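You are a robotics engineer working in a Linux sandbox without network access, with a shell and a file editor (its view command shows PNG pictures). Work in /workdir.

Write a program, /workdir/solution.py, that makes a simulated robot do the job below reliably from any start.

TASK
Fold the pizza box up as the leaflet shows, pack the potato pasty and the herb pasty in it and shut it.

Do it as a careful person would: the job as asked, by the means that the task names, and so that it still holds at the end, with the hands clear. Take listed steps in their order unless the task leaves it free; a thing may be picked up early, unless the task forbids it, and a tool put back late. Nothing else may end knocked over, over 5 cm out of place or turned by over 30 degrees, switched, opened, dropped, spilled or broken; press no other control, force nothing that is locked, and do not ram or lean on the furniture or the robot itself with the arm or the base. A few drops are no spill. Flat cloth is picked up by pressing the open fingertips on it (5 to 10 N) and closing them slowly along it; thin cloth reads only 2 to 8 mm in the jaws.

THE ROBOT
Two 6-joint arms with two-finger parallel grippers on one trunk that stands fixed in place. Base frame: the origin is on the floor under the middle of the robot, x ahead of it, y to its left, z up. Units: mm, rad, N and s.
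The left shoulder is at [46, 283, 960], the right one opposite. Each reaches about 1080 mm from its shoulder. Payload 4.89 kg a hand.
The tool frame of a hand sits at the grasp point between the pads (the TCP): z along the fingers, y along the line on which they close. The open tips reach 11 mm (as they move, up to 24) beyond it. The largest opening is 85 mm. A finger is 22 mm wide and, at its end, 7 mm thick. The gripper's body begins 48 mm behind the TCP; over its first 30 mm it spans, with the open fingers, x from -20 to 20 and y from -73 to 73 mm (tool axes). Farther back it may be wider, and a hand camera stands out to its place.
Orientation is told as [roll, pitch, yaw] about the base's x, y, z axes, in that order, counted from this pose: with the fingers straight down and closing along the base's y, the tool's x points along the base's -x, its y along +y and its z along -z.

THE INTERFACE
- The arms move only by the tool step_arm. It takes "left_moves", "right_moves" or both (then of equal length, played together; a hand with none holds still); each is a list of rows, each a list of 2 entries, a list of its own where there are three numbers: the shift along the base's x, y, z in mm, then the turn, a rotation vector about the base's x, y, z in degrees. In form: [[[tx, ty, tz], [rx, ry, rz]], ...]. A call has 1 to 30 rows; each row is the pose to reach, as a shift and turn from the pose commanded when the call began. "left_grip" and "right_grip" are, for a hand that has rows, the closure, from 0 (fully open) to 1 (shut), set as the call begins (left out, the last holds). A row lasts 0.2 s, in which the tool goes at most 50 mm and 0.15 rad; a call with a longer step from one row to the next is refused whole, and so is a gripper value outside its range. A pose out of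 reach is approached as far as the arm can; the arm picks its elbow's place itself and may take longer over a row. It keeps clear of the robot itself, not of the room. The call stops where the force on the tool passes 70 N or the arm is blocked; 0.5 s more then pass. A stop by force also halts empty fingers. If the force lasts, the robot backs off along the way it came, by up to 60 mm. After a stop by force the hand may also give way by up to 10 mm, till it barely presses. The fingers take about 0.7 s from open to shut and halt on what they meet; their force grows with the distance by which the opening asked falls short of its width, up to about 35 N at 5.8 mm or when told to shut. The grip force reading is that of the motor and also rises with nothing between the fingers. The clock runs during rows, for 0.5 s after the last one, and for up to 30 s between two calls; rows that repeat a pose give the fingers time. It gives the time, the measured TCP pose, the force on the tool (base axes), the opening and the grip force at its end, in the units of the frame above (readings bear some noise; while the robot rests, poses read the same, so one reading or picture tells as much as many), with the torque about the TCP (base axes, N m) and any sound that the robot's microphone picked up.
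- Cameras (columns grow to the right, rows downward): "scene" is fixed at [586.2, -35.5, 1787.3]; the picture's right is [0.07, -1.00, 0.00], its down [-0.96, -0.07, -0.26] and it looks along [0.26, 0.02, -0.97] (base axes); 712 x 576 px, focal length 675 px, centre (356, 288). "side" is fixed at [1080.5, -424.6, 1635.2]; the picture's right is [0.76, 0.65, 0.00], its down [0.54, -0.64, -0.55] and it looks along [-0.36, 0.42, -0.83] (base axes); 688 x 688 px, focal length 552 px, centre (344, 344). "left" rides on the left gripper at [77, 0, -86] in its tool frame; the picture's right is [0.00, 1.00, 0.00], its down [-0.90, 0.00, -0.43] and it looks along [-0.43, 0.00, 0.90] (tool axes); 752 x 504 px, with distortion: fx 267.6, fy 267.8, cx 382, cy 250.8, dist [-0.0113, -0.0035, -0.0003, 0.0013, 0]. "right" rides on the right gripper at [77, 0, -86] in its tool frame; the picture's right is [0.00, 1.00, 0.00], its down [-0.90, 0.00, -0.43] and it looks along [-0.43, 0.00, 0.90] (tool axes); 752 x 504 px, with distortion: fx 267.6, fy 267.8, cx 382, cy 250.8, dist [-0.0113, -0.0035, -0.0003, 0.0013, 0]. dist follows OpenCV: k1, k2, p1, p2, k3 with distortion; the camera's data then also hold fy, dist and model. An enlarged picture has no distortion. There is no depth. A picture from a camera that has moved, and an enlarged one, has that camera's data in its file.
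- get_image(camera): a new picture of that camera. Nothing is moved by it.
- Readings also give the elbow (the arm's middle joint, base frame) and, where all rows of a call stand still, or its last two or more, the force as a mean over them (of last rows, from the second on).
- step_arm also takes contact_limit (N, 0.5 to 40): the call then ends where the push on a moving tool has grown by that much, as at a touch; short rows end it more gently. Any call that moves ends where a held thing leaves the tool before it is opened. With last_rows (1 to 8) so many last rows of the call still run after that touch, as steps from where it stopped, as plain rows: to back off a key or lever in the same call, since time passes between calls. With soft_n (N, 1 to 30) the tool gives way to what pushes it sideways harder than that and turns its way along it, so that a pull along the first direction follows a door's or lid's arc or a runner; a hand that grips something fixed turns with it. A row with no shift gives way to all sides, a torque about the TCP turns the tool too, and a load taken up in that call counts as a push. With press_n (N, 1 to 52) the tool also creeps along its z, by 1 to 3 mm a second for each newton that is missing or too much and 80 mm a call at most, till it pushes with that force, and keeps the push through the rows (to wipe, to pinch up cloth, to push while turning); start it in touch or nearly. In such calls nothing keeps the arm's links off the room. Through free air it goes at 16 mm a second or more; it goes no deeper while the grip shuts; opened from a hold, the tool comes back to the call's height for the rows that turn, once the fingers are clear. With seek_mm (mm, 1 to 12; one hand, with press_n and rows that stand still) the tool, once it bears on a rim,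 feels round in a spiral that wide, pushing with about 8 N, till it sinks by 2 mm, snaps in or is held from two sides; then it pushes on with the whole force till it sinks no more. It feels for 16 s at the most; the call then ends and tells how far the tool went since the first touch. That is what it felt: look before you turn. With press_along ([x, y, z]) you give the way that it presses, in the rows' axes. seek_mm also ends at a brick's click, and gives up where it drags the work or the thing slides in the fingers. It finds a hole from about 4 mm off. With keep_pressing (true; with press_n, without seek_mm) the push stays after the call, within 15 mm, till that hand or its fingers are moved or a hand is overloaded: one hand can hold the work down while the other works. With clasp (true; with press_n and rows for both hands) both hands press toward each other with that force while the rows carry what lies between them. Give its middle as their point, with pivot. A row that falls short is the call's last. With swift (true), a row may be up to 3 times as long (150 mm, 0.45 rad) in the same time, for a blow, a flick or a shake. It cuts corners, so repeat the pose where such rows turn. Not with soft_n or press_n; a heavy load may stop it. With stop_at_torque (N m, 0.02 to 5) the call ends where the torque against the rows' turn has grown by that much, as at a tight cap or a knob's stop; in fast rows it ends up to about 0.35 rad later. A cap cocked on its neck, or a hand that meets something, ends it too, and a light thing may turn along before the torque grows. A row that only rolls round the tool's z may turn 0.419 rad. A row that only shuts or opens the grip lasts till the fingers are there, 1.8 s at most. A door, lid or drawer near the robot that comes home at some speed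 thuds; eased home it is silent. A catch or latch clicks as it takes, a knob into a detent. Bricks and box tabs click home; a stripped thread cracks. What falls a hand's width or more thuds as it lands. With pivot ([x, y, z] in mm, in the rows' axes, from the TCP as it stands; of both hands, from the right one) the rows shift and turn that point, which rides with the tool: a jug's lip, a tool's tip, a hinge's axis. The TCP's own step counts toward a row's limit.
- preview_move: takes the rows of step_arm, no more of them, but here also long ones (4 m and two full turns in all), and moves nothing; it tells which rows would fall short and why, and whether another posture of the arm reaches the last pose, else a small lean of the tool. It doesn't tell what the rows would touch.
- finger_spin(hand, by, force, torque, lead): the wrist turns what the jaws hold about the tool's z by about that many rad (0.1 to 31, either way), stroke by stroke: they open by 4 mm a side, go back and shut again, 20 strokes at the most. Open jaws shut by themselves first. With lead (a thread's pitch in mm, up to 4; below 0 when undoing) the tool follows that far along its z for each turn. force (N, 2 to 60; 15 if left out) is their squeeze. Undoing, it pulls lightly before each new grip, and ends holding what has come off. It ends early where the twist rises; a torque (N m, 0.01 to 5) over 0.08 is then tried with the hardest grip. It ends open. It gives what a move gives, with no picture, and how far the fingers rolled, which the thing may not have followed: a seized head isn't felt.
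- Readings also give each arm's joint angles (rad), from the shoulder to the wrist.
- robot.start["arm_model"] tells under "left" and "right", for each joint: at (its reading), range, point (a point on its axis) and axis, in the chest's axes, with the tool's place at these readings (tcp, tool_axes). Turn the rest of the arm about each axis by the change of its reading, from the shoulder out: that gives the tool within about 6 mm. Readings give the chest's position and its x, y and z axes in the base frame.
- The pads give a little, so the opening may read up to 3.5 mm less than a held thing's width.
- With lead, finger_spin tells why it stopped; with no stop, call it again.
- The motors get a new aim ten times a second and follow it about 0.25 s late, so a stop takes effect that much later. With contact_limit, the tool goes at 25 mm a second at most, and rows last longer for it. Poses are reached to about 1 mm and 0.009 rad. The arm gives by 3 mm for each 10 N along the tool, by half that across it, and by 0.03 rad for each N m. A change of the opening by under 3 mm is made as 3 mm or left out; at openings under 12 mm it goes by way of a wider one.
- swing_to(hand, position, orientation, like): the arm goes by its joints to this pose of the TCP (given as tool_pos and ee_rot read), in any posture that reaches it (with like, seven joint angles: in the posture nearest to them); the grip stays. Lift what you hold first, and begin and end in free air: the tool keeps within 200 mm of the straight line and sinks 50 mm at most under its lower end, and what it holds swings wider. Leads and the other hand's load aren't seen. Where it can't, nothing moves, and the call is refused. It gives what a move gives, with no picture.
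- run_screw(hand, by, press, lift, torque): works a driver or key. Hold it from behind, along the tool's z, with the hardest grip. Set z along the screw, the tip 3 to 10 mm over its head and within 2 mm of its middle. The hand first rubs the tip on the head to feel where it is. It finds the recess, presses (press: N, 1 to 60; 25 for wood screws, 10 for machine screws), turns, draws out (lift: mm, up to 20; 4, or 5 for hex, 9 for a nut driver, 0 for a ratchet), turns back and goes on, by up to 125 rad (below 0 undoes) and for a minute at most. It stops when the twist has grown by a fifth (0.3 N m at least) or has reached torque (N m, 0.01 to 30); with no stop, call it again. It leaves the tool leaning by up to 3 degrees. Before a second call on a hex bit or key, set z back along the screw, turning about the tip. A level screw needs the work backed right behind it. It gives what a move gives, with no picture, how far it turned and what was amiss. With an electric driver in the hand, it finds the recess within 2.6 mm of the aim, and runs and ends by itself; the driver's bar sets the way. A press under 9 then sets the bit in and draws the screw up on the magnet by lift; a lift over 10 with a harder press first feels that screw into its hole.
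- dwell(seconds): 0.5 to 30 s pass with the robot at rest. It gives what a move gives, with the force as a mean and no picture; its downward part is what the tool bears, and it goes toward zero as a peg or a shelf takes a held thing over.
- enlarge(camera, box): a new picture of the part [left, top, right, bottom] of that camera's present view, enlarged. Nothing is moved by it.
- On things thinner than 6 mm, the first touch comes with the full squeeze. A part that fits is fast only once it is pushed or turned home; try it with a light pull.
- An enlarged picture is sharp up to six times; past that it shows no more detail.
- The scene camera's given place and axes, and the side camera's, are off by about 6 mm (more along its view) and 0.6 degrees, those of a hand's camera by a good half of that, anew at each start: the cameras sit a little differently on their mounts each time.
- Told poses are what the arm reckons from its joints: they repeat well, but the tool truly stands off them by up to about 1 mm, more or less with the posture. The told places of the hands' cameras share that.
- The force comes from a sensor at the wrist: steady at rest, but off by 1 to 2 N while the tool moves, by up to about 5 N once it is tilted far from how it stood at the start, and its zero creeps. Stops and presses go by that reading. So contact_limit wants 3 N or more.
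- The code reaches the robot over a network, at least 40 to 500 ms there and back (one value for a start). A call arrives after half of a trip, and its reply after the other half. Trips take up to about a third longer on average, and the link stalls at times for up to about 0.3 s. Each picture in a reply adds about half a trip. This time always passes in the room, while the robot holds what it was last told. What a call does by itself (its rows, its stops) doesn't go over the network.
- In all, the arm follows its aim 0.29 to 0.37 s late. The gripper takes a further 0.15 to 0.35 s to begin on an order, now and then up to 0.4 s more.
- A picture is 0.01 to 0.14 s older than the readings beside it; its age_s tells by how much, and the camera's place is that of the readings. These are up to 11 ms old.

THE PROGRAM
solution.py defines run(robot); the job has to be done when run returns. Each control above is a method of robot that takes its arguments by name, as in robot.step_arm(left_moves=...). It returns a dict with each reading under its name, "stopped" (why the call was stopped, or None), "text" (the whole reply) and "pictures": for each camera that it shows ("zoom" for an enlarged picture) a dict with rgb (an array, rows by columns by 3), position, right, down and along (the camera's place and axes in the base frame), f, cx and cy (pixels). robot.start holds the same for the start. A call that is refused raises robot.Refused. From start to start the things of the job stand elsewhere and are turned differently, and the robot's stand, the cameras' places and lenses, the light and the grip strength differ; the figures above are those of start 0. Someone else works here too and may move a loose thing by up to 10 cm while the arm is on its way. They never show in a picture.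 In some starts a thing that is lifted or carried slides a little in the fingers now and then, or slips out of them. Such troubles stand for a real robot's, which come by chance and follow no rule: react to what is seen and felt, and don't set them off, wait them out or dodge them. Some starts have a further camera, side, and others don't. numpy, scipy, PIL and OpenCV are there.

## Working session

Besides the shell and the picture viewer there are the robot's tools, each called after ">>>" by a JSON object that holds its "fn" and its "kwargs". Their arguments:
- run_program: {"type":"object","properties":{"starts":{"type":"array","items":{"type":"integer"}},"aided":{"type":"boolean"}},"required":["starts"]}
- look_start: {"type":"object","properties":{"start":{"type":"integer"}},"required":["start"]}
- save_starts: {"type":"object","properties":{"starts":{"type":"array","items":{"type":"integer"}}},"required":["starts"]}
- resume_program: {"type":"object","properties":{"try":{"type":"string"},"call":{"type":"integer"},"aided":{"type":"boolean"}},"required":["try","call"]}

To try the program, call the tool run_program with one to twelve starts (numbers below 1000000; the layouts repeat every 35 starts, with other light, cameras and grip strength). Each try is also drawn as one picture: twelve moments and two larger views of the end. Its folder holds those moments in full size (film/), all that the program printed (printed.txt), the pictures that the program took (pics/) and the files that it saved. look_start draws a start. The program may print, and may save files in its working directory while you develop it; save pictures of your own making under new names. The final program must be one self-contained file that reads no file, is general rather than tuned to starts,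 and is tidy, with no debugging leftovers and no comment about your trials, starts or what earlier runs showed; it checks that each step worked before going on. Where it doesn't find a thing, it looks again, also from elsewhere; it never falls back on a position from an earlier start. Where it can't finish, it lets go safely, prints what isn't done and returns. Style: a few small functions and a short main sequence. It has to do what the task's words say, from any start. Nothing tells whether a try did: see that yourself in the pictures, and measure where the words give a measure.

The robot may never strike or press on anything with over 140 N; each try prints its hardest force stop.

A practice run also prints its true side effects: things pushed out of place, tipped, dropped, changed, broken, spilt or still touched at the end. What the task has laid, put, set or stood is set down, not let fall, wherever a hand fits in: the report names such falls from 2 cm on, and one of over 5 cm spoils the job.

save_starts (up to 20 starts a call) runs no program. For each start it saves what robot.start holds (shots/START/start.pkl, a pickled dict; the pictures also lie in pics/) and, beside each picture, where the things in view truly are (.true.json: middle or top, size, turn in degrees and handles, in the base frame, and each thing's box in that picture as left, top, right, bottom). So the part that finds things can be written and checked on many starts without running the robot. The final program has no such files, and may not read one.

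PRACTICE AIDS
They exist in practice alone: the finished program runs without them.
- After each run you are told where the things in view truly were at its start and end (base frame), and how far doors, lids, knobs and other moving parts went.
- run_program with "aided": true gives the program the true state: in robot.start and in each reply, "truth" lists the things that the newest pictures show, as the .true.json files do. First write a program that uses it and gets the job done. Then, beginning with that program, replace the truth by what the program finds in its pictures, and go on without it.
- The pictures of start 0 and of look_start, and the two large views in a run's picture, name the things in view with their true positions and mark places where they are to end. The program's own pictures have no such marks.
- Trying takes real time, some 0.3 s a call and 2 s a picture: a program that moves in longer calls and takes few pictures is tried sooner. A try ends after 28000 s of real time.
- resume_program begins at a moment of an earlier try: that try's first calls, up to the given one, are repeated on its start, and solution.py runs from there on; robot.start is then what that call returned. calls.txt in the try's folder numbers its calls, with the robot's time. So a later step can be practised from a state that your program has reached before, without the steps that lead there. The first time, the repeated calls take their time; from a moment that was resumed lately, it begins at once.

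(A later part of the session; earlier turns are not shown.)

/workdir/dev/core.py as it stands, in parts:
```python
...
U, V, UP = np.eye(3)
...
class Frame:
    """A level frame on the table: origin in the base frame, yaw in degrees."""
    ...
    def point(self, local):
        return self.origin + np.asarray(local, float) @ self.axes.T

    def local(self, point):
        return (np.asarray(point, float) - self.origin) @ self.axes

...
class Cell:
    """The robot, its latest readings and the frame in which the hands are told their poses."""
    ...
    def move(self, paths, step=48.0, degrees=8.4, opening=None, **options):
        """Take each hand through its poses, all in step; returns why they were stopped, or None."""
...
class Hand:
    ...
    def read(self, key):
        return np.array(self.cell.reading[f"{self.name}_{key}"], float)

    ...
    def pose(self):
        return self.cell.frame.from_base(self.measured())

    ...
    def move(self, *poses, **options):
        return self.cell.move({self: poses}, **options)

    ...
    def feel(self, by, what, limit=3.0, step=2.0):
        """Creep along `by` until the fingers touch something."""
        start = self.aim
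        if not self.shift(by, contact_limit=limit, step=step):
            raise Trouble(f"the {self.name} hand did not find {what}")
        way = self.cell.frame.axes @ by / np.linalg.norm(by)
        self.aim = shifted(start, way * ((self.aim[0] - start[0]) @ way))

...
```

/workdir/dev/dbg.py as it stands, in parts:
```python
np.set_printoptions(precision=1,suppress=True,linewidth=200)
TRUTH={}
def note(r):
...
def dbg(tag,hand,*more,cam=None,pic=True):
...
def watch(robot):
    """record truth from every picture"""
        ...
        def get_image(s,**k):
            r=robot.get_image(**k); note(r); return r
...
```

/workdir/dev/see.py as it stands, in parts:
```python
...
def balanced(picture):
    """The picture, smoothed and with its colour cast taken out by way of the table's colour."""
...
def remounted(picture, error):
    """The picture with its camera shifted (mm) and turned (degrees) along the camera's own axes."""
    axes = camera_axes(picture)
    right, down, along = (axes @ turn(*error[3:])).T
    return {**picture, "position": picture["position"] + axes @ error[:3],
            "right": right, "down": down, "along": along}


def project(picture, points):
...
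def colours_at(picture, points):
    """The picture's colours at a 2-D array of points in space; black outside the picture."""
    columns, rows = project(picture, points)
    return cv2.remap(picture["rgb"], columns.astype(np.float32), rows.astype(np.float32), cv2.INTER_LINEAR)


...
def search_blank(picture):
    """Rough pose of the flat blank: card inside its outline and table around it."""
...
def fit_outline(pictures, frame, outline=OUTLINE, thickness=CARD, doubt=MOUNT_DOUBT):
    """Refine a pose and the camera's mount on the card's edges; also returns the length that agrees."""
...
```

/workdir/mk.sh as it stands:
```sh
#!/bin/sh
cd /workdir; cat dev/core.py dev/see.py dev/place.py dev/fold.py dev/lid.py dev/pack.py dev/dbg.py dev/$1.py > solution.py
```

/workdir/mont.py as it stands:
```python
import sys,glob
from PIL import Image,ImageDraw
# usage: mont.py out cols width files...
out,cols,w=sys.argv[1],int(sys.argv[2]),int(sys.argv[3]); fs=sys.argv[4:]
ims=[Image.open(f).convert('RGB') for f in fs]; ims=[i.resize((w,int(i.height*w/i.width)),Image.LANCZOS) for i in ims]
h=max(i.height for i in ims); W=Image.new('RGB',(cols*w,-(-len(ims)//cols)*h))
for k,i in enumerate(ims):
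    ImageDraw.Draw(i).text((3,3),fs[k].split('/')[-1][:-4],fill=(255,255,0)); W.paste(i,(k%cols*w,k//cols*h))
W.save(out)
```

>>> {"fn": "resume_program", "kwargs": {"try": "017_start0", "call": 87, "aided": true}}

```text
start 0: the program ran to its end; ended at 240 s after 58 calls; force stops 0; side effects: none; picture: runs/024_start0/film.png
truly, at the start (base frame, mm): pizza box middle [786.0, 38.0, 741.0], turned 4.0 degrees; potato pasty middle [869.0, -239.0, 763.0], turned -105.0 degrees; pizza box inside top [786.0, 40.0, 743.0], turned 4.0 degrees; herb pasty middle [963.0, -274.0, 763.0], turned -114.0 degrees; pizza box left lid wing middle [673.0, 251.0, 741.0], turned to 0.0 degrees (shut 90.0, open 0.0); pizza box left back ear middle [672.0, 140.0, 741.0], turned to 0.0 degrees (shut 90.0, open 0.0); pizza box lid middle [769.0, 255.0, 741.0], turned to 0.0 degrees (shut 90.0, open 0.0); pizza box back wall middle [778.0, 149.0, 741.0], turned to -0.0 degrees (shut 90.0, open 0.0); pizza box left side middle [680.0, 30.0, 741.0], turned to 0.0 degrees (shut 90.0, open 0.0); pizza box lid flap middle [762.0, 356.0, 741.0], turned to 0.0 degrees (shut 90.0, open 0.0); pizza box left front ear middle [689.0, -82.0, 741.0], turned to -0.0 degrees (shut 90.0, open 0.0); pizza box inner wall middle [799.0, -128.0, 741.0], turned to 0.0 degrees (shut 90.0, open 0.0); pizza box right lid wing middle [865.0, 265.0, 741.0], turned to 0.0 degrees (shut 90.0, open 0.0)
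truly, at the end (base frame, mm): pizza box middle [635.0, 170.0, 742.0], turned 1.0 degrees; potato pasty middle [869.0, -239.0, 763.0], turned -105.0 degrees; pizza box inside top [635.0, 172.0, 743.0], turned 1.0 degrees; herb pasty middle [963.0, -274.0, 763.0], turned -114.0 degrees; pizza box inner wall middle [636.0, 77.0, 794.0], turned to 65.0 degrees (shut 90.0, open 0.0); pizza box right front ear middle [693.0, 87.0, 771.0], turned to 88.3 degrees (shut 90.0, open 0.0); pizza box left front ear middle [578.0, 85.0, 771.0], turned to 88.0 degrees (shut 90.0, open 0.0); pizza box wall top middle [636.0, 53.0, 783.0], turned to 44.7 degrees (shut 90.0, open 0.0); pizza box front wall middle [636.0, 68.0, 761.0], turned to 51.7 degrees (shut 90.0, open 0.0); pizza box right side middle [721.0, 171.0, 766.0], turned to 79.5 degrees (shut 90.0, open 0.0); pizza box left side middle [548.0, 169.0, 766.0], turned to 78.8 degrees (shut 90.0, open 0.0); pizza box right back ear middle [692.0, 254.0, 771.0], turned to 89.7 degrees (shut 90.0, open 0.0); pizza box left back ear middle [574.0, 251.0, 771.0], turned to 91.8 degrees (shut 90.0, open 0.0); pizza box back wall middle [633.0, 281.0, 742.0], turned to -0.0 degrees (shut 90.0, open 0.0); pizza box right lid wing middle [727.0, 392.0, 742.0], turned to 0.1 degrees (shut 90.0, open 0.0); pizza box lid middle [631.0, 387.0, 741.0], turned to 0.0 degrees (shut 90.0, open 0.0)
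truly, parts that move: pizza box left lid wing turns from 90 (shut) to 0 (open) degrees: 0 at the start, 0 to 0.2 on the way, 0.2 at the end; pizza box left back ear turns from 90 (shut) to 0 (open) degrees: 0 at the start, 0 to 96.6 on the way, 91.8 at the end; pizza box lid turns from 90 (shut) to 0 (open) degrees: 0 at the start, 0 to 0.1 on the way, 0 at the end; pizza box back wall turns from 90 (shut) to 0 (open) degrees: -0 at the start, -0.1 to -0 on the way, -0 at the end; pizza box left side turns from 90 (shut) to 0 (open) degrees: 0 at the start, 0 to 92 on the way, 78.8 at the end; pizza box lid flap turns from 90 (shut) to 0 (open) degrees: 0 at the start, 0 to 0 on the way, 0 at the end; pizza box left front ear turns from 90 (shut) to 0 (open) degrees: -0 at the start, -0 to 91.8 on the way, 88 at the end; pizza box inner wall turns from 90 (shut) to 0 (open) degrees: 0 at the start, 0 to 110.5 on the way, 65 at the end
 0.4 12.1] w=60.5 box [-1  1  1] 0 Ls=92 Rs=92 Lfe=92 Rfe=92 Lbe=93 Rbe=91 T=1 I=1
194s front up: e=[0.2 0.4 2.6] F=[ 0.1 -2.1  4.8] w=0.0 box [-1  1  1] 0 Ls=92 Rs=92 Lfe=92 Rfe=92 Lbe=93 Rbe=90 F=85 T=6 I=6
196s push: e=[0.3 0.2 1.9] F=[-0.6 -1.9  4. ] w=0.0 box [-1  2  1] 0 Ls=92 Rs=92 Lfe=92 Rfe=92 Lbe=93 Rbe=90 F=91 T=23 I=13
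199s push: e=[0. 1. 3.] F=[1.3 0.3 4.8] w=0.0 box [-1  2  1] 0 Ls=92 Rs=92 Lfe=92 Rfe=92 Lbe=93 Rbe=90 F=91 T=57 I=13
202s push: e=[0.1 2.2 3.3] F=[-0.2  3.   6.7] w=0.0 box [-1  2  1] 0 Ls=92 Rs=92 Lfe=92 Rfe=92 Lbe=92 Rbe=90 F=89 T=79 I=66
209s pushed: e=[ 0.1 -0.6  0.1] F=[-0.3  0.5  0.6] w=0.0 box [-1  1  1] 0 Ls=92 Rs=92 Lfe=92 Rfe=92 Lbe=93 Rbe=90 F=51 T=45 I=37
215s lead: e=[ 0.3 -0.7  0.9] F=[1.5 0.6 2.6] w=48.3 box [-1  1  1] 0 Ls=92 Rs=92 Lfe=92 Rfe=92 Lbe=93 Rbe=90 F=82 T=60 I=45 [0.  0.3 7.8]
  216s EXTRA ['stopped in row 1 (right hand)=the held thing left the tool; the commanded pose is now the measured one'] []
  221s EXTRA ['stopped in row 1 (right hand)=the held thing left the tool; the commanded pose is now the measured one'] []
224s shut: e=[-0.   0.6  3. ] F=[0.5 3.9 7.1] w=9.2 box [0 0 1] 1 Ls=92 Rs=92 Lfe=90 Rfe=90 Lbe=92 Rbe=90 F=90 T=70 I=110 35.0
228s over: e=[-0.  -0.4  2.8] F=[-1.2  0.5  6. ] w=9.2 box [ 0 -1  2] 1 Ls=92 Rs=92 Lfe=90 Rfe=90 Lbe=92 Rbe=90 F=90 T=70 I=110 [-0.9 -0.1  0.4]
  230s EXTRA ["stopped in row 5 (left hand)=the force on the tool changed by as much as was asked; the commanded pose now lies on the row's line, as far along as the tool got"] []
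230s touch: e=[ 0.2 -0.4  2.7] F=[0.  0.5 1.1] w=9.2 box [ 0 -1  2] 1 Ls=92 Rs=92 Lfe=90 Rfe=90 Lbe=92 Rbe=90 F=90 T=70 I=110 [-0.1  0.1 -0.4]
232s pressed: e=[ 0.2 -0.4  2.7] F=[3.7 0.7 0. ] w=9.2 box [ 0 -1  2] 1 Ls=92 Rs=92 Lfe=90 Rfe=90 Lbe=92 Rbe=90 F=90 T=70 I=110 [-7.3  0.4 24.2]
234s eased: e=[-0.2 -0.4  3.2] F=[0.3 0.8 0.8] w=13.2 box [ 0 -1  2] 1 Ls=92 Rs=92 Lfe=90 Rfe=90 Lbe=92 Rbe=90 F=90 T=70 I=109 [-6.5 -0.1 24. ]
235s shut: e=[ 0.3 -0.6  2.5] F=[1.  0.4 0.5] w=9.2 box [ 1 -1  2] 1 Ls=92 Rs=92 Lfe=90 Rfe=90 Lbe=92 Rbe=90 F=90 T=70 I=110 [-6.5  0.1 23.5]
237s opened: e=[-0.2 -0.4  2.9] F=[-0.2  0.4  1. ] w=50.0 box [ 1 -1  2] 1 Ls=92 Rs=92 Lfe=90 Rfe=90 Lbe=92 Rbe=90 F=90 T=70 I=109
240s front done: e=[ 0.3  0.3 -0.5] F=[-0.3  1.1  0.2] w=50.0 box [ 1 -1  2] 1 Ls=79 Rs=80 Lfe=88 Rfe=88 Lbe=92 Rbe=90 F=52 T=45 I=65
240s end: e=[0. 0. 0.] F=[-0.7 -0.5  0. ] w=0.0 box [ 1 -1  2] 1 Ls=79 Rs=80 Lfe=88 Rfe=88 Lbe=92 Rbe=90 F=52 T=45 I=65
```

```bash
cd /workdir
ls runs/024_start0/pics/*.png | tr '\n' ' '; ls runs/017_start0/pics/*.png | head -12| tr '\n' ' '; python3 - <<'E'
import json,glob,pickle,numpy as np
# mean pivots in box frame across shots
from collections import defaultdict
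acc=defaultdict(list)
for f in glob.glob('shots/*/pics/*.true.json'):
    d={t['name']:t for t in json.load(open(f))['things']}
    if 'pizza box' not in d: continue
    b=d['pizza box']; ax=[d[k]['axis'] for k in ('pizza box back wall','pizza box lid') if k in d]
    yaw=np.radians(b['yaw'])
    if 'pizza box lid flap' in d: 
        v=np.array(d['pizza box lid flap']['centre'])-b['centre']; yaw=np.arctan2(-v[0],v[1])
    R=np.array([[np.cos(yaw),-np.sin(yaw),0],[np.sin(yaw),np.cos(yaw),0],[0,0,1]])
    for n,t in d.items():
        if n.startswith('pizza box ') and 'pivot' in t:
            acc[n].append(np.r_[(np.array(t['pivot'])-b['centre'])@R,(np.array(t['centre'])-b['centre'])@R])
    acc['size'].append(b['size'])
np.set_printoptions(precision=2,suppress=True)
for n,v in acc.items(): print(n,len(v),np.mean(v,0))
E
```

```text
runs/024_start0/pics/119_right.png runs/024_start0/pics/122_right.png runs/024_start0/pics/126_left.png runs/024_start0/pics/129_left.png runs/024_start0/pics/131_left.png runs/024_start0/pics/135_right.png runs/024_start0/pics/138_right.png runs/024_start0/pics/140_right.png runs/024_start0/pics/142_right.png runs/024_start0/pics/146_right.png runs/024_start0/pics/150_right.png runs/024_start0/pics/158_right.png runs/024_start0/pics/162_right.png runs/024_start0/pics/164_right.png runs/024_start0/pics/166_right.png runs/024_start0/pics/169_right.png runs/024_start0/pics/171_right.png runs/024_start0/pics/173_right.png runs/024_start0/pics/176_right.png runs/024_start0/pics/177_left.png runs/017_start0/pics/000_left.png runs/017_start0/pics/000_right.png runs/017_start0/pics/000_scene.png runs/017_start0/pics/000_side.png runs/017_start0/pics/002_scene.png runs/017_start0/pics/004_left.png runs/017_start0/pics/007_left.png runs/017_start0/pics/009_left.png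 runs/017_start0/pics/018_left.png runs/017_start0/pics/027_left.png runs/017_start0/pics/043_left.png runs/017_start0/pics/053_left.png pizza box left back ear 80 [-106.64   83.19    0.   -105.88  110.8     0.  ]
pizza box left side 80 [ -81.41    0.07    0.   -106.22   -0.03    0.  ]
pizza box left lid wing 80 [-76.83 217.31   0.   -95.94 220.52   0.  ]
pizza box back wall 80 [  0.03  86.65   0.     0.15 111.32   0.  ]
pizza box left front ear 76 [-106.68  -83.1     0.   -105.97 -112.45    0.  ]
pizza box lid 76 [  0.12 135.66   0.     0.1  217.25   0.  ]
pizza box inner wall 32 [   0.07 -142.23    0.      0.17 -166.51    0.  ]
pizza box wall top 48 [  -0.02 -135.71    0.     -0.1  -139.16    0.  ]
pizza box front wall 56 [   0.04  -86.67    0.     -0.01 -111.29    0.  ]
pizza box right back ear 56 [106.81  83.16   0.   106.03 110.72   0.  ]
pizza box lid flap 56 [  0.04 298.55   0.    -0.   318.65   0.  ]
size 80 [163. 173.   3.]
pizza box right front ear 4 [ 106.47  -82.76    0.    105.47 -111.9     0.  ]
pizza box right lid wing 44 [ 77.06 217.22   0.    96.11 220.47   0.  ]
pizza box right side 36 [ 81.42  -0.03   0.   106.31  -0.1    0.  ]
```

```bash
cd /workdir; python3 - <<'E'
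from PIL import Image
ims=[Image.open('runs/017_start0/pics/027_left.png'),Image.open('runs/024_start0/pics/173_right.png'),Image.open('runs/024_start0/pics/177_left.png'),Image.open('runs/024_start0/pics/146_right.png')]
W=Image.new('RGB',(1504,1008))
for i,im in enumerate(ims): W.paste(im,((i%2)*752,(i//2)*504))
W.save('/tmp/m.png')
E
for f in 001 002 003 004 006 007; do python3 -c "
from PIL import Image; print(Image.open('/workdir/runs/002_start0/pics/${f}_zoom.png').size)"; done; python3 mont.py /tmp/z.png 3 500 runs/002_start0/pics/*_zoom.png
```

```text
(712, 576)
(712, 576)
(712, 576)
(712, 576)
(712, 576)
(712, 576)
```

View /tmp/m.png

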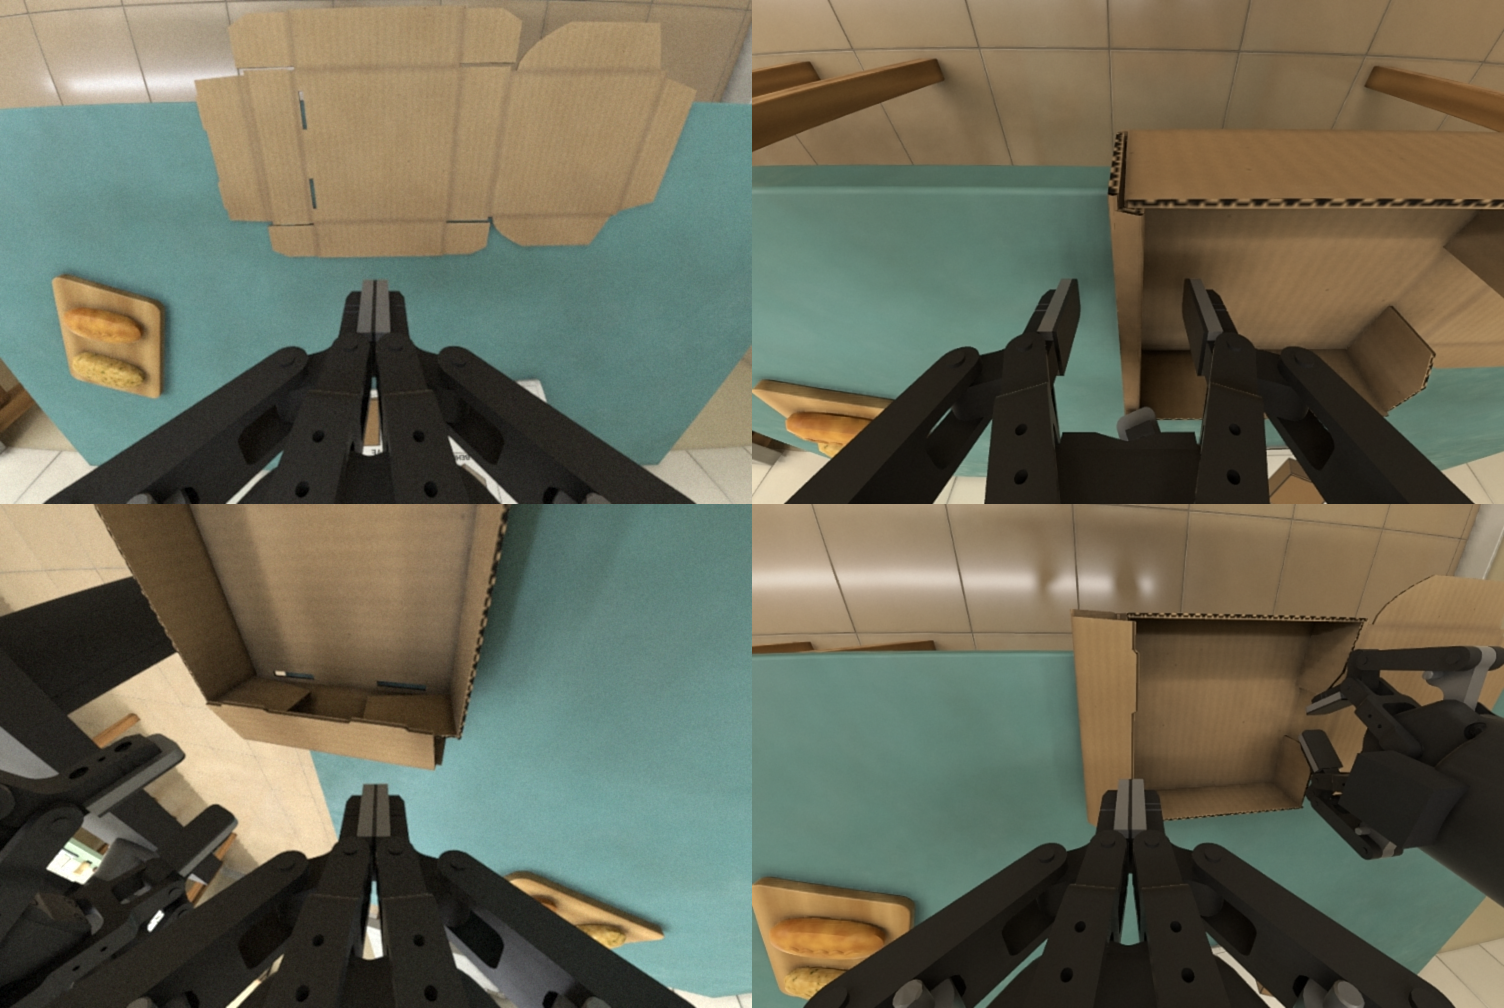

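View /tmp/z.png

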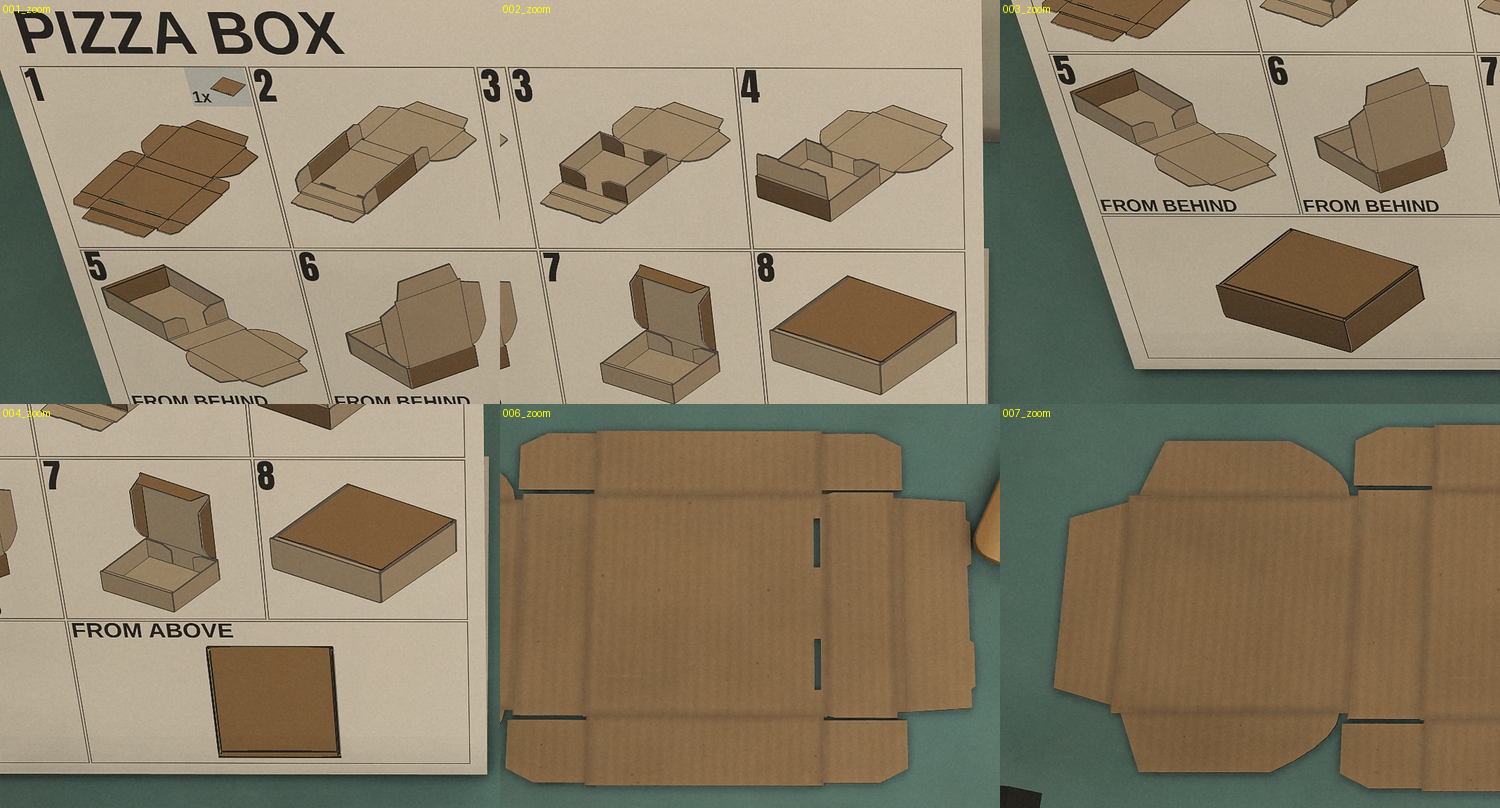

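```bash
cd /workdir; head -8 runs/017_start0/printed.txt | cut -c1-200; cat > /tmp/meas.py <<'E'
import sys,json; sys.path.insert(0,'/workdir')
import numpy as np, cv2, solution as S
from PIL import Image
def load(f):
    d=json.load(open(f+'.json')); d['rgb']=np.array(Image.open(f+'.png').convert('RGB')); return S.balanced(d)
P=[load('runs/017_start0/pics/%s_left'%n) for n in('004','007','009')]
fr,err,L=S.fit_outline(P,S.search_blank(P[-1])); print(fr.origin,fr.yaw,err,L)
out=[]
def view(p,fr,z):
    u,v=np.arange(-90,90,.2),np.arange(-205,-65,.2)
    pts=fr.point(np.stack(np.broadcast_arrays(u[None,:],v[:,None],z),-1))
    im=np.clip(S.colours_at(p,pts)*1.3,0,255).astype(np.uint8)
    for vv in(-190,-142.2,-135.7,-86.6,-80): 
        y=int((vv+205)/.2); im[y,::6]=255
    return im
p=S.remounted(load('runs/017_start0/pics/027_left'),err); f2,_,_=S.fit_outline([p],S.search_blank(p),doubt=S.MOUNT_DOUBT/20); print(f2.origin,f2.yaw,f2.local(p['position']))
ims=[view(S.remounted(q,err),fr,3.) for q in P]+[view(p,f2,3.)]
for q in P: print(fr.local(q['position']))
Image.fromarray(np.vstack([np.hstack(ims[:2]),np.hstack(ims[2:])])).save('/tmp/m.png')
E
python3 /tmp/meas.py
```

```text
11s blank [784.9  38.4 740. ] 4.5 mount [2.7 0.8 3.2 0.3 0.1 0. ] len 986.6666666666666 edge 579.6 true ([786.0, 38.0, 741.0], 4.0)
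22s dragged: e=[ 2.8 -1.7 -4.2] F=[ 3.7 -5.3 15.8] w=0.0   [ 3.7 -5.3 19.3]
26s blank [651.  160.1 740. ] 2.2 mount [ 0.   0.1 -0.2 -0.   0.   0. ] len 820.0 edge None true ([652.0, 160.0, 742.0], 2.0)
36s dragged: e=[ 3.7 -1.8 -4.1] F=[ 5.9 -5.5 18. ] w=0.0   [ 5.7 -3.5 15.9]
40s blank [633.6 170.5 740. ] 0.9 mount [ 0.   0.1 -0.2 -0.   0.   0. ] len 795.0 edge None true ([634.0, 171.0, 742.0], 1.0)
64s side done: e=[-0.4  0.5  0.5] F=[-0.  -0.6  0.1] w=0.0 box [1 0 1] 0 Ls=78 Lfe=-1 Lbe=-1
75s squeezed: e=[4.4 1.  1.6] F=[12.   0.  -0.2] w=0.0   [ 1.5  0.  -1. ]
78s prised: e=[ 0.1  0.5 -0.7] F=[ 0.2 -0.1 -0.6] w=0.0 box [1 0 1] 0 Ls=78 Rs=3 Lfe=-1 Lbe=-1 False
[784.9  38.4 740. ] 4.545906178443442 [2.7 0.8 3.2 0.3 0.1 0. ] 986.6666666666666
[633.6 170.5 740. ] 0.8719304577967188 [-29.5   3.3 324.9]
[-91.4  62.3 326.8]
[-79.2 215.4 326.8]
[-161.9  144.6  327. ]
```

View /tmp/m.png

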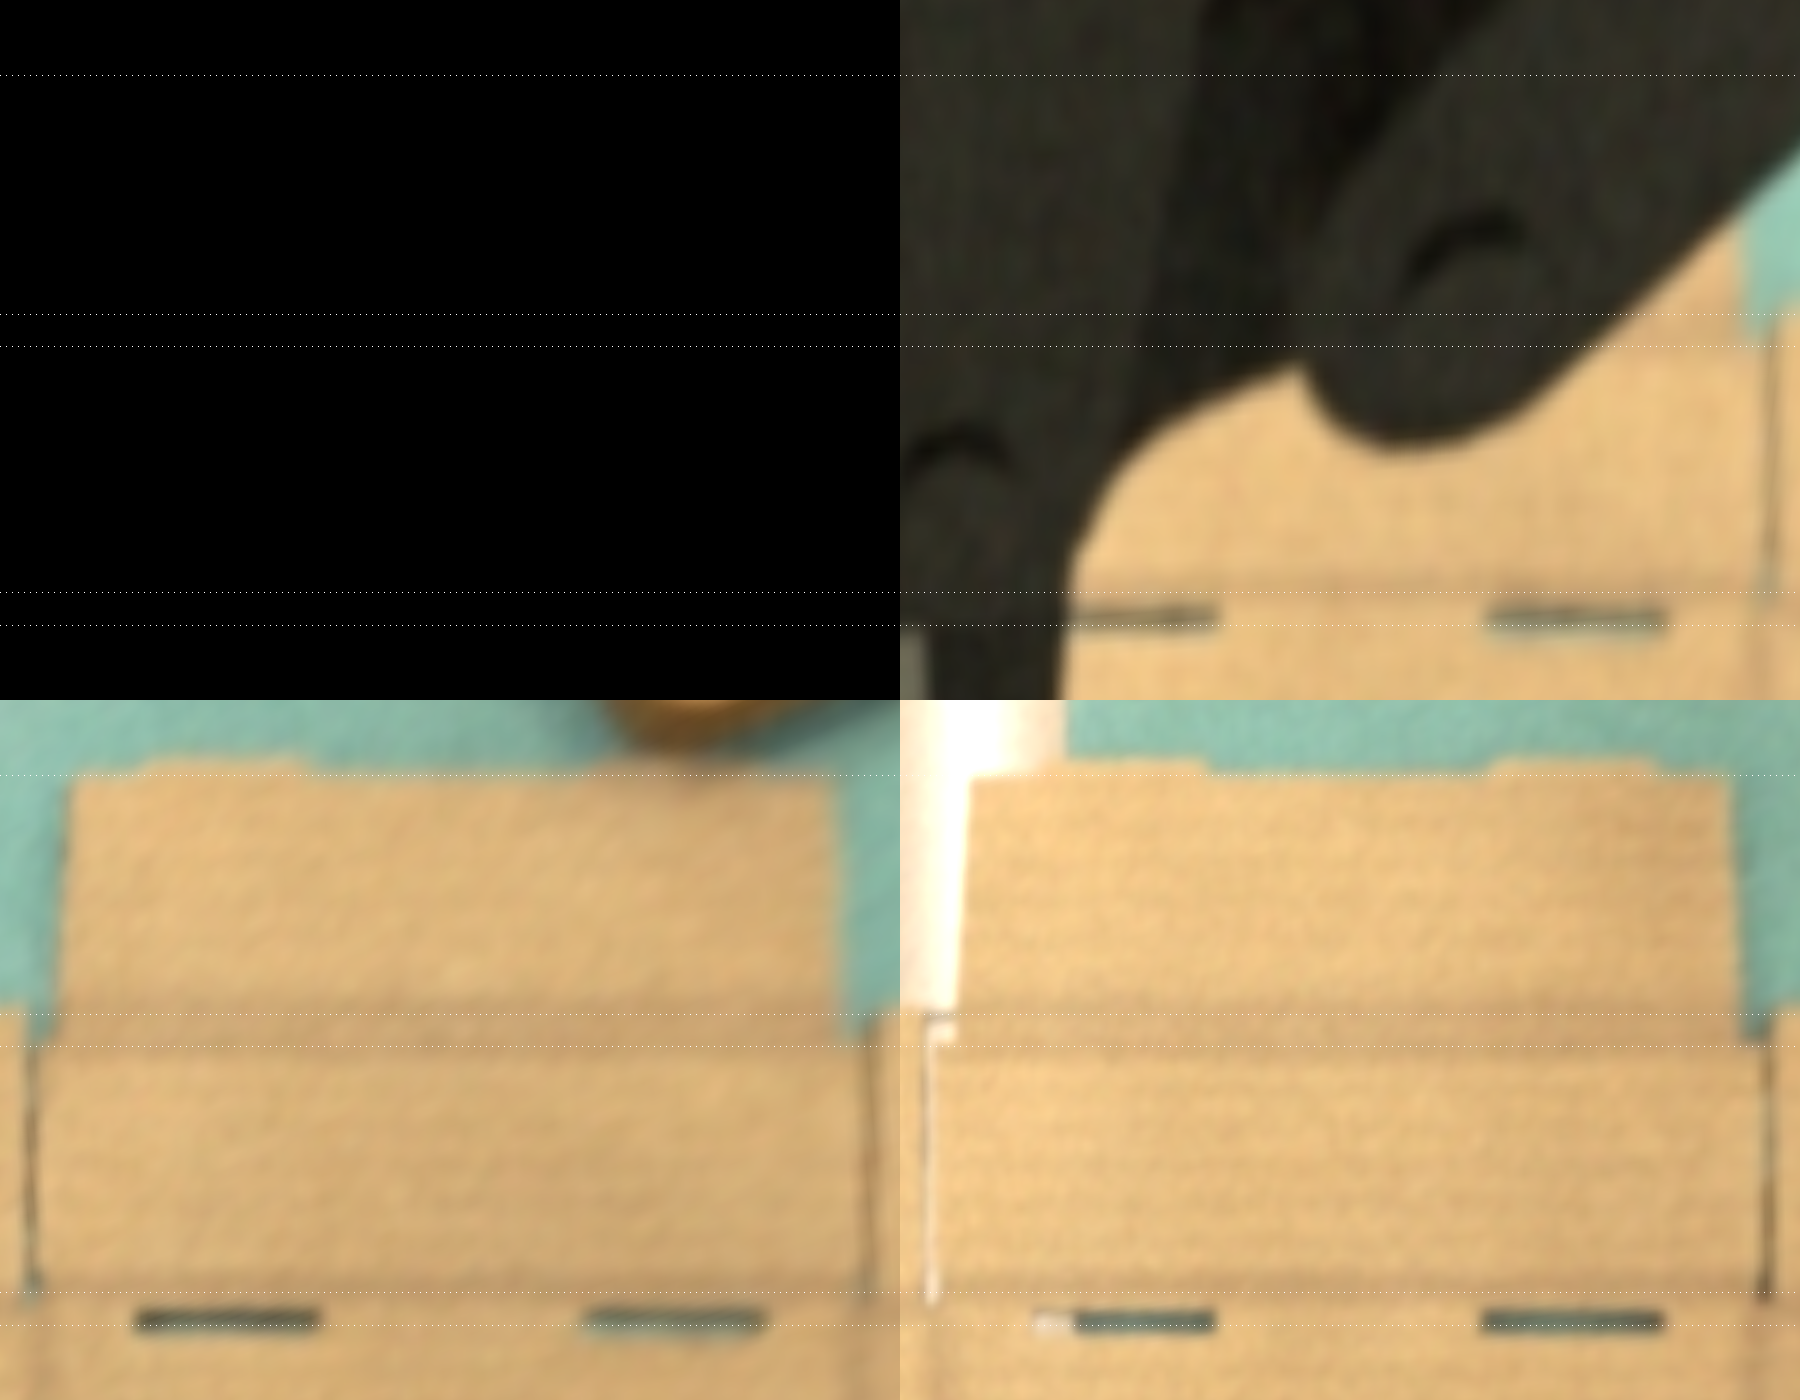

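```bash
cd /workdir; tail -24 runs/024_start0/calls.txt | tr '\n' ';'
python3 - <<'E'
s=open('/workdir/dev/dbg.py').read()
s=s.replace("""f"{v}={TRUTH['pizza box '+k]['now']:.0f}\"""","""f"{v}={TRUTH['pizza box '+k]['now']:.{PREC}f}\"""").replace("TRUTH={}","TRUTH={}; PREC=0")
s+='''
def zoom(cell,cam,point,half=45):
    p=cell.robot.get_image(camera=cam)['pictures'][cam]; c,r=project(p,cell.frame.point(point))
    h,w=p['rgb'].shape[:2]; c=int(np.clip(c,half*1.5,w-half*1.5)); r=int(np.clip(r,half,h-half))
    cell.robot.enlarge(camera=cam,box=[c-int(half*1.5),r-half,c+int(half*1.5),r+half])
'''
open('/workdir/dev/dbg.py','w').write(s)
E
cat > dev/t6.py <<'E'
def main(robot):
    global PREC; PREC=1
    cell=Cell(watch(robot)); cell.frame=Frame([633.6,170.5,740],0.87); cell.edge=579.6
    L,R=cell.left,cell.right
    def show(t): dbg(t,R,L.force,L.pose[0]); zoom(cell,'left',(45,-80,3),30)
    show('start')
    L.feel(-14*UP,'top',limit=4,step=3); show('touch')
    L.move(*[L.target]*6,press_n=48,press_along=[0,0,-1],keep_pressing=True); show('48N')
    R.move(*[R.target]*2,opening=16); show('16')
    L.move(*[L.target]*8,press_n=10,press_along=[0,0,-1],keep_pressing=True); show('10N')
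    L.move(*[L.target]*8,press_n=4,press_along=[0,0,-1],keep_pressing=True); show('4N')
    R.move(*[R.target]*2,opening=12); show('12')
    R.move(*[R.target]*2,opening=0); show('0')
    R.move(*[R.target]*2,opening=30); show('30')
E
./mk.sh t6
```

```text
122 217.7 s step_arm;123 219.3 s step_arm;124 220.8 s step_arm;125 222.4 s step_arm;126 223.7 s step_arm;127 223.8 s get_image;128 225.5 s step_arm;129 226.8 s step_arm;130 228.0 s step_arm;131 228.1 s get_image;132 229.9 s step_arm;133 230.0 s get_image;134 232.0 s step_arm;135 232.1 s get_image;136 233.7 s step_arm;137 233.8 s get_image;138 235.4 s step_arm;139 235.5 s get_image;140 237.3 s step_arm;141 237.4 s get_image;142 238.6 s step_arm;143 239.7 s step_arm;144 239.8 s get_image;145 240.0 s get_image;
```

>>> {"fn": "resume_program", "kwargs": {"try": "024_start0", "call": 130, "aided": true}}

```text
start 0: the program ran to its end; ended at 249 s after 35 calls; force stops 0; side effects: pastybox roll is still touched; picture: runs/025_start0/film.png
truly, at the start (base frame, mm): pizza box middle [786.0, 38.0, 741.0], turned 4.0 degrees; potato pasty middle [869.0, -239.0, 763.0], turned -105.0 degrees; pizza box inside top [786.0, 40.0, 743.0], turned 4.0 degrees; herb pasty middle [963.0, -274.0, 763.0], turned -114.0 degrees; pizza box left lid wing middle [673.0, 251.0, 741.0], turned to 0.0 degrees (shut 90.0, open 0.0); pizza box left back ear middle [672.0, 140.0, 741.0], turned to 0.0 degrees (shut 90.0, open 0.0); pizza box lid middle [769.0, 255.0, 741.0], turned to 0.0 degrees (shut 90.0, open 0.0); pizza box back wall middle [778.0, 149.0, 741.0], turned to -0.0 degrees (shut 90.0, open 0.0); pizza box left side middle [680.0, 30.0, 741.0], turned to 0.0 degrees (shut 90.0, open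 0.0); pizza box lid flap middle [762.0, 356.0, 741.0], turned to 0.0 degrees (shut 90.0, open 0.0); pizza box left front ear middle [689.0, -82.0, 741.0], turned to -0.0 degrees (shut 90.0, open 0.0); pizza box inner wall middle [799.0, -128.0, 741.0], turned to 0.0 degrees (shut 90.0, open 0.0); pizza box right lid wing middle [865.0, 265.0, 741.0], turned to 0.0 degrees (shut 90.0, open 0.0)
truly, at the end (base frame, mm): pizza box middle [635.0, 170.0, 742.0], turned 1.0 degrees; potato pasty middle [869.0, -239.0, 763.0], turned -105.0 degrees; pizza box inside top [635.0, 172.0, 743.0], turned 1.0 degrees; herb pasty middle [963.0, -274.0, 763.0], turned -114.0 degrees; pizza box wall top middle [636.0, 87.0, 790.0], turned to 93.5 degrees (shut 90.0, open 0.0); pizza box front wall middle [636.0, 83.0, 766.0], turned to 89.4 degrees (shut 90.0, open 0.0); pizza box inner wall middle [636.0, 90.0, 766.0], turned to 85.7 degrees (shut 90.0, open 0.0); pizza box left front ear middle [584.0, 86.0, 766.0], turned to 89.6 degrees (shut 90.0, open 0.0); pizza box right front ear middle [688.0, 87.0, 766.0], turned to 89.6 degrees (shut 90.0, open 0.0); pizza box right side middle [717.0, 171.0, 766.0], turned to 90.1 degrees (shut 90.0, open 0.0); pizza box left side middle [554.0, 169.0, 766.0], turned to 89.9 degrees (shut 90.0, open 0.0); pizza box right back ear middle [688.0, 254.0, 766.0], turned to 89.7 degrees (shut 90.0, open 0.0); pizza box left back ear middle [580.0, 252.0, 766.0], turned to 91.8 degrees (shut 90.0, open 0.0); pizza box back wall middle [634.0, 281.0, 742.0], turned to -0.0 degrees (shut 90.0, open 0.0); pizza box lid middle [632.0, 387.0, 741.0], turned to 0.0 degrees (shut 90.0, open 0.0); pizza box right lid wing middle [728.0, 392.0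, 742.0], turned to 0.1 degrees (shut 90.0, open 0.0)
truly, parts that move: pizza box left lid wing turns from 90 (shut) to 0 (open) degrees: 0 at the start, 0 to 0.2 on the way, 0.2 at the end; pizza box left back ear turns from 90 (shut) to 0 (open) degrees: 0 at the start, 0 to 96.6 on the way, 91.8 at the end; pizza box lid turns from 90 (shut) to 0 (open) degrees: 0 at the start, 0 to 0.1 on the way, 0 at the end; pizza box back wall turns from 90 (shut) to 0 (open) degrees: -0 at the start, -0.4 to -0 on the way, -0 at the end; pizza box left side turns from 90 (shut) to 0 (open) degrees: 0 at the start, 0 to 92 on the way, 89.9 at the end; pizza box lid flap turns from 90 (shut) to 0 (open) degrees: 0 at the start, 0 to 0 on the way, 0 at the end; pizza box left front ear turns from 90 (shut) to 0 (open) degrees: -0 at the start, -0 to 91.8 on the way, 89.6 at the end; pizza box inner wall turns from 90 (shut) to 0 (open) degrees: 0 at the start, 0 to 110.6 on the way, 85.7 at the end
228s start: e=[0. 0. 0.] F=[-1.2  0.5  6. ] w=9.2 box [ 0 -1  2] 1 Ls=91.7 Rs=91.7 Lfe=89.6 Rfe=89.6 Lbe=91.8 Rbe=89.7 F=90.0 T=69.7 I=110.4 [-0.9 -0.1  0.4] [ 63.  -75.4  85.6]
  230s EXTRA ["stopped in row 5 (left hand)=the force on the tool changed by as much as was asked; the commanded pose now lies on the row's line, as far along as the tool got"] []
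230s touch: e=[ 0.3 -0.  -0.1] F=[-0.1  1.2  0.9] w=9.2 box [ 0 -1  2] 1 Ls=91.7 Rs=91.7 Lfe=89.6 Rfe=89.6 Lbe=91.8 Rbe=89.7 F=90.0 T=69.5 I=110.5 [-0.6 -0.6  1.9] [ 62.9 -75.5  76.7]
233s 48N: e=[ 0.3 -0.1 -0.2] F=[ 3.1  0.9 -1.7] w=9.2 box [ 1 -1  2] 1 Ls=91.7 Rs=91.7 Lfe=89.6 Rfe=89.6 Lbe=91.8 Rbe=89.7 F=89.9 T=70.5 I=109.6 [-13.2   1.7  46.7] [ 63.  -75.7  75. ]
  236s EXTRA ['heard=click, click'] ['heard: click, click']
236s 16: e=[ 0.5 -0.  -0.5] F=[-0.9  0.5  0.6] w=16.0 box [ 1 -1  2] 1 Ls=89.9 Rs=90.1 Lfe=89.6 Rfe=89.6 Lbe=91.8 Rbe=89.7 F=89.5 T=95.1 I=85.4 [-13.3   1.8  47.3] [ 63.3 -75.2  72.3]
239s 10N: e=[ 0.9 -0.  -0.8] F=[-0.7  0.3  0.5] w=16.0 box [ 1 -1  2] 1 Ls=89.9 Rs=90.1 Lfe=89.6 Rfe=89.6 Lbe=91.8 Rbe=89.7 F=89.5 T=95.0 I=85.4 [-3.3 -0.2 10.7] [ 63.4 -75.1  73. ]
242s 4N: e=[ 1.3 -0.3 -0.9] F=[-0.7  0.3  0.7] w=16.0 box [ 1 -1  2] 1 Ls=89.9 Rs=90.1 Lfe=89.6 Rfe=89.6 Lbe=91.8 Rbe=89.7 F=89.5 T=95.0 I=85.4 [-2.1  0.   4.1] [ 63.5 -75.   73.4]
244s 12: e=[ 0.1 -0.1 -0.6] F=[-0.4  0.6  0.5] w=12.0 box [ 1 -1  2] 1 Ls=89.9 Rs=90.1 Lfe=89.6 Rfe=89.6 Lbe=91.8 Rbe=89.7 F=89.5 T=95.0 I=85.4 [-1.8  0.   4.2] [ 63.5 -75.   73.4]
246s 0: e=[ 0.1 -0.2 -0.6] F=[-0.6  0.3  0.4] w=9.7 box [ 1 -1  2] 1 Ls=89.9 Rs=90.1 Lfe=89.6 Rfe=89.6 Lbe=91.8 Rbe=89.7 F=89.5 T=94.9 I=85.7 [-1.8  0.   4.2] [ 63.5 -74.9  73.4]
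248s 30: e=[-0.  -0.2 -0.5] F=[-0.6  0.7  0.1] w=30.4 box [ 1 -1  2] 1 Ls=89.9 Rs=90.1 Lfe=89.6 Rfe=89.6 Lbe=91.8 Rbe=89.7 F=89.4 T=93.5 I=85.7 [-1.6 -0.2  3.5] [ 63.3 -75.1  73.6]
```

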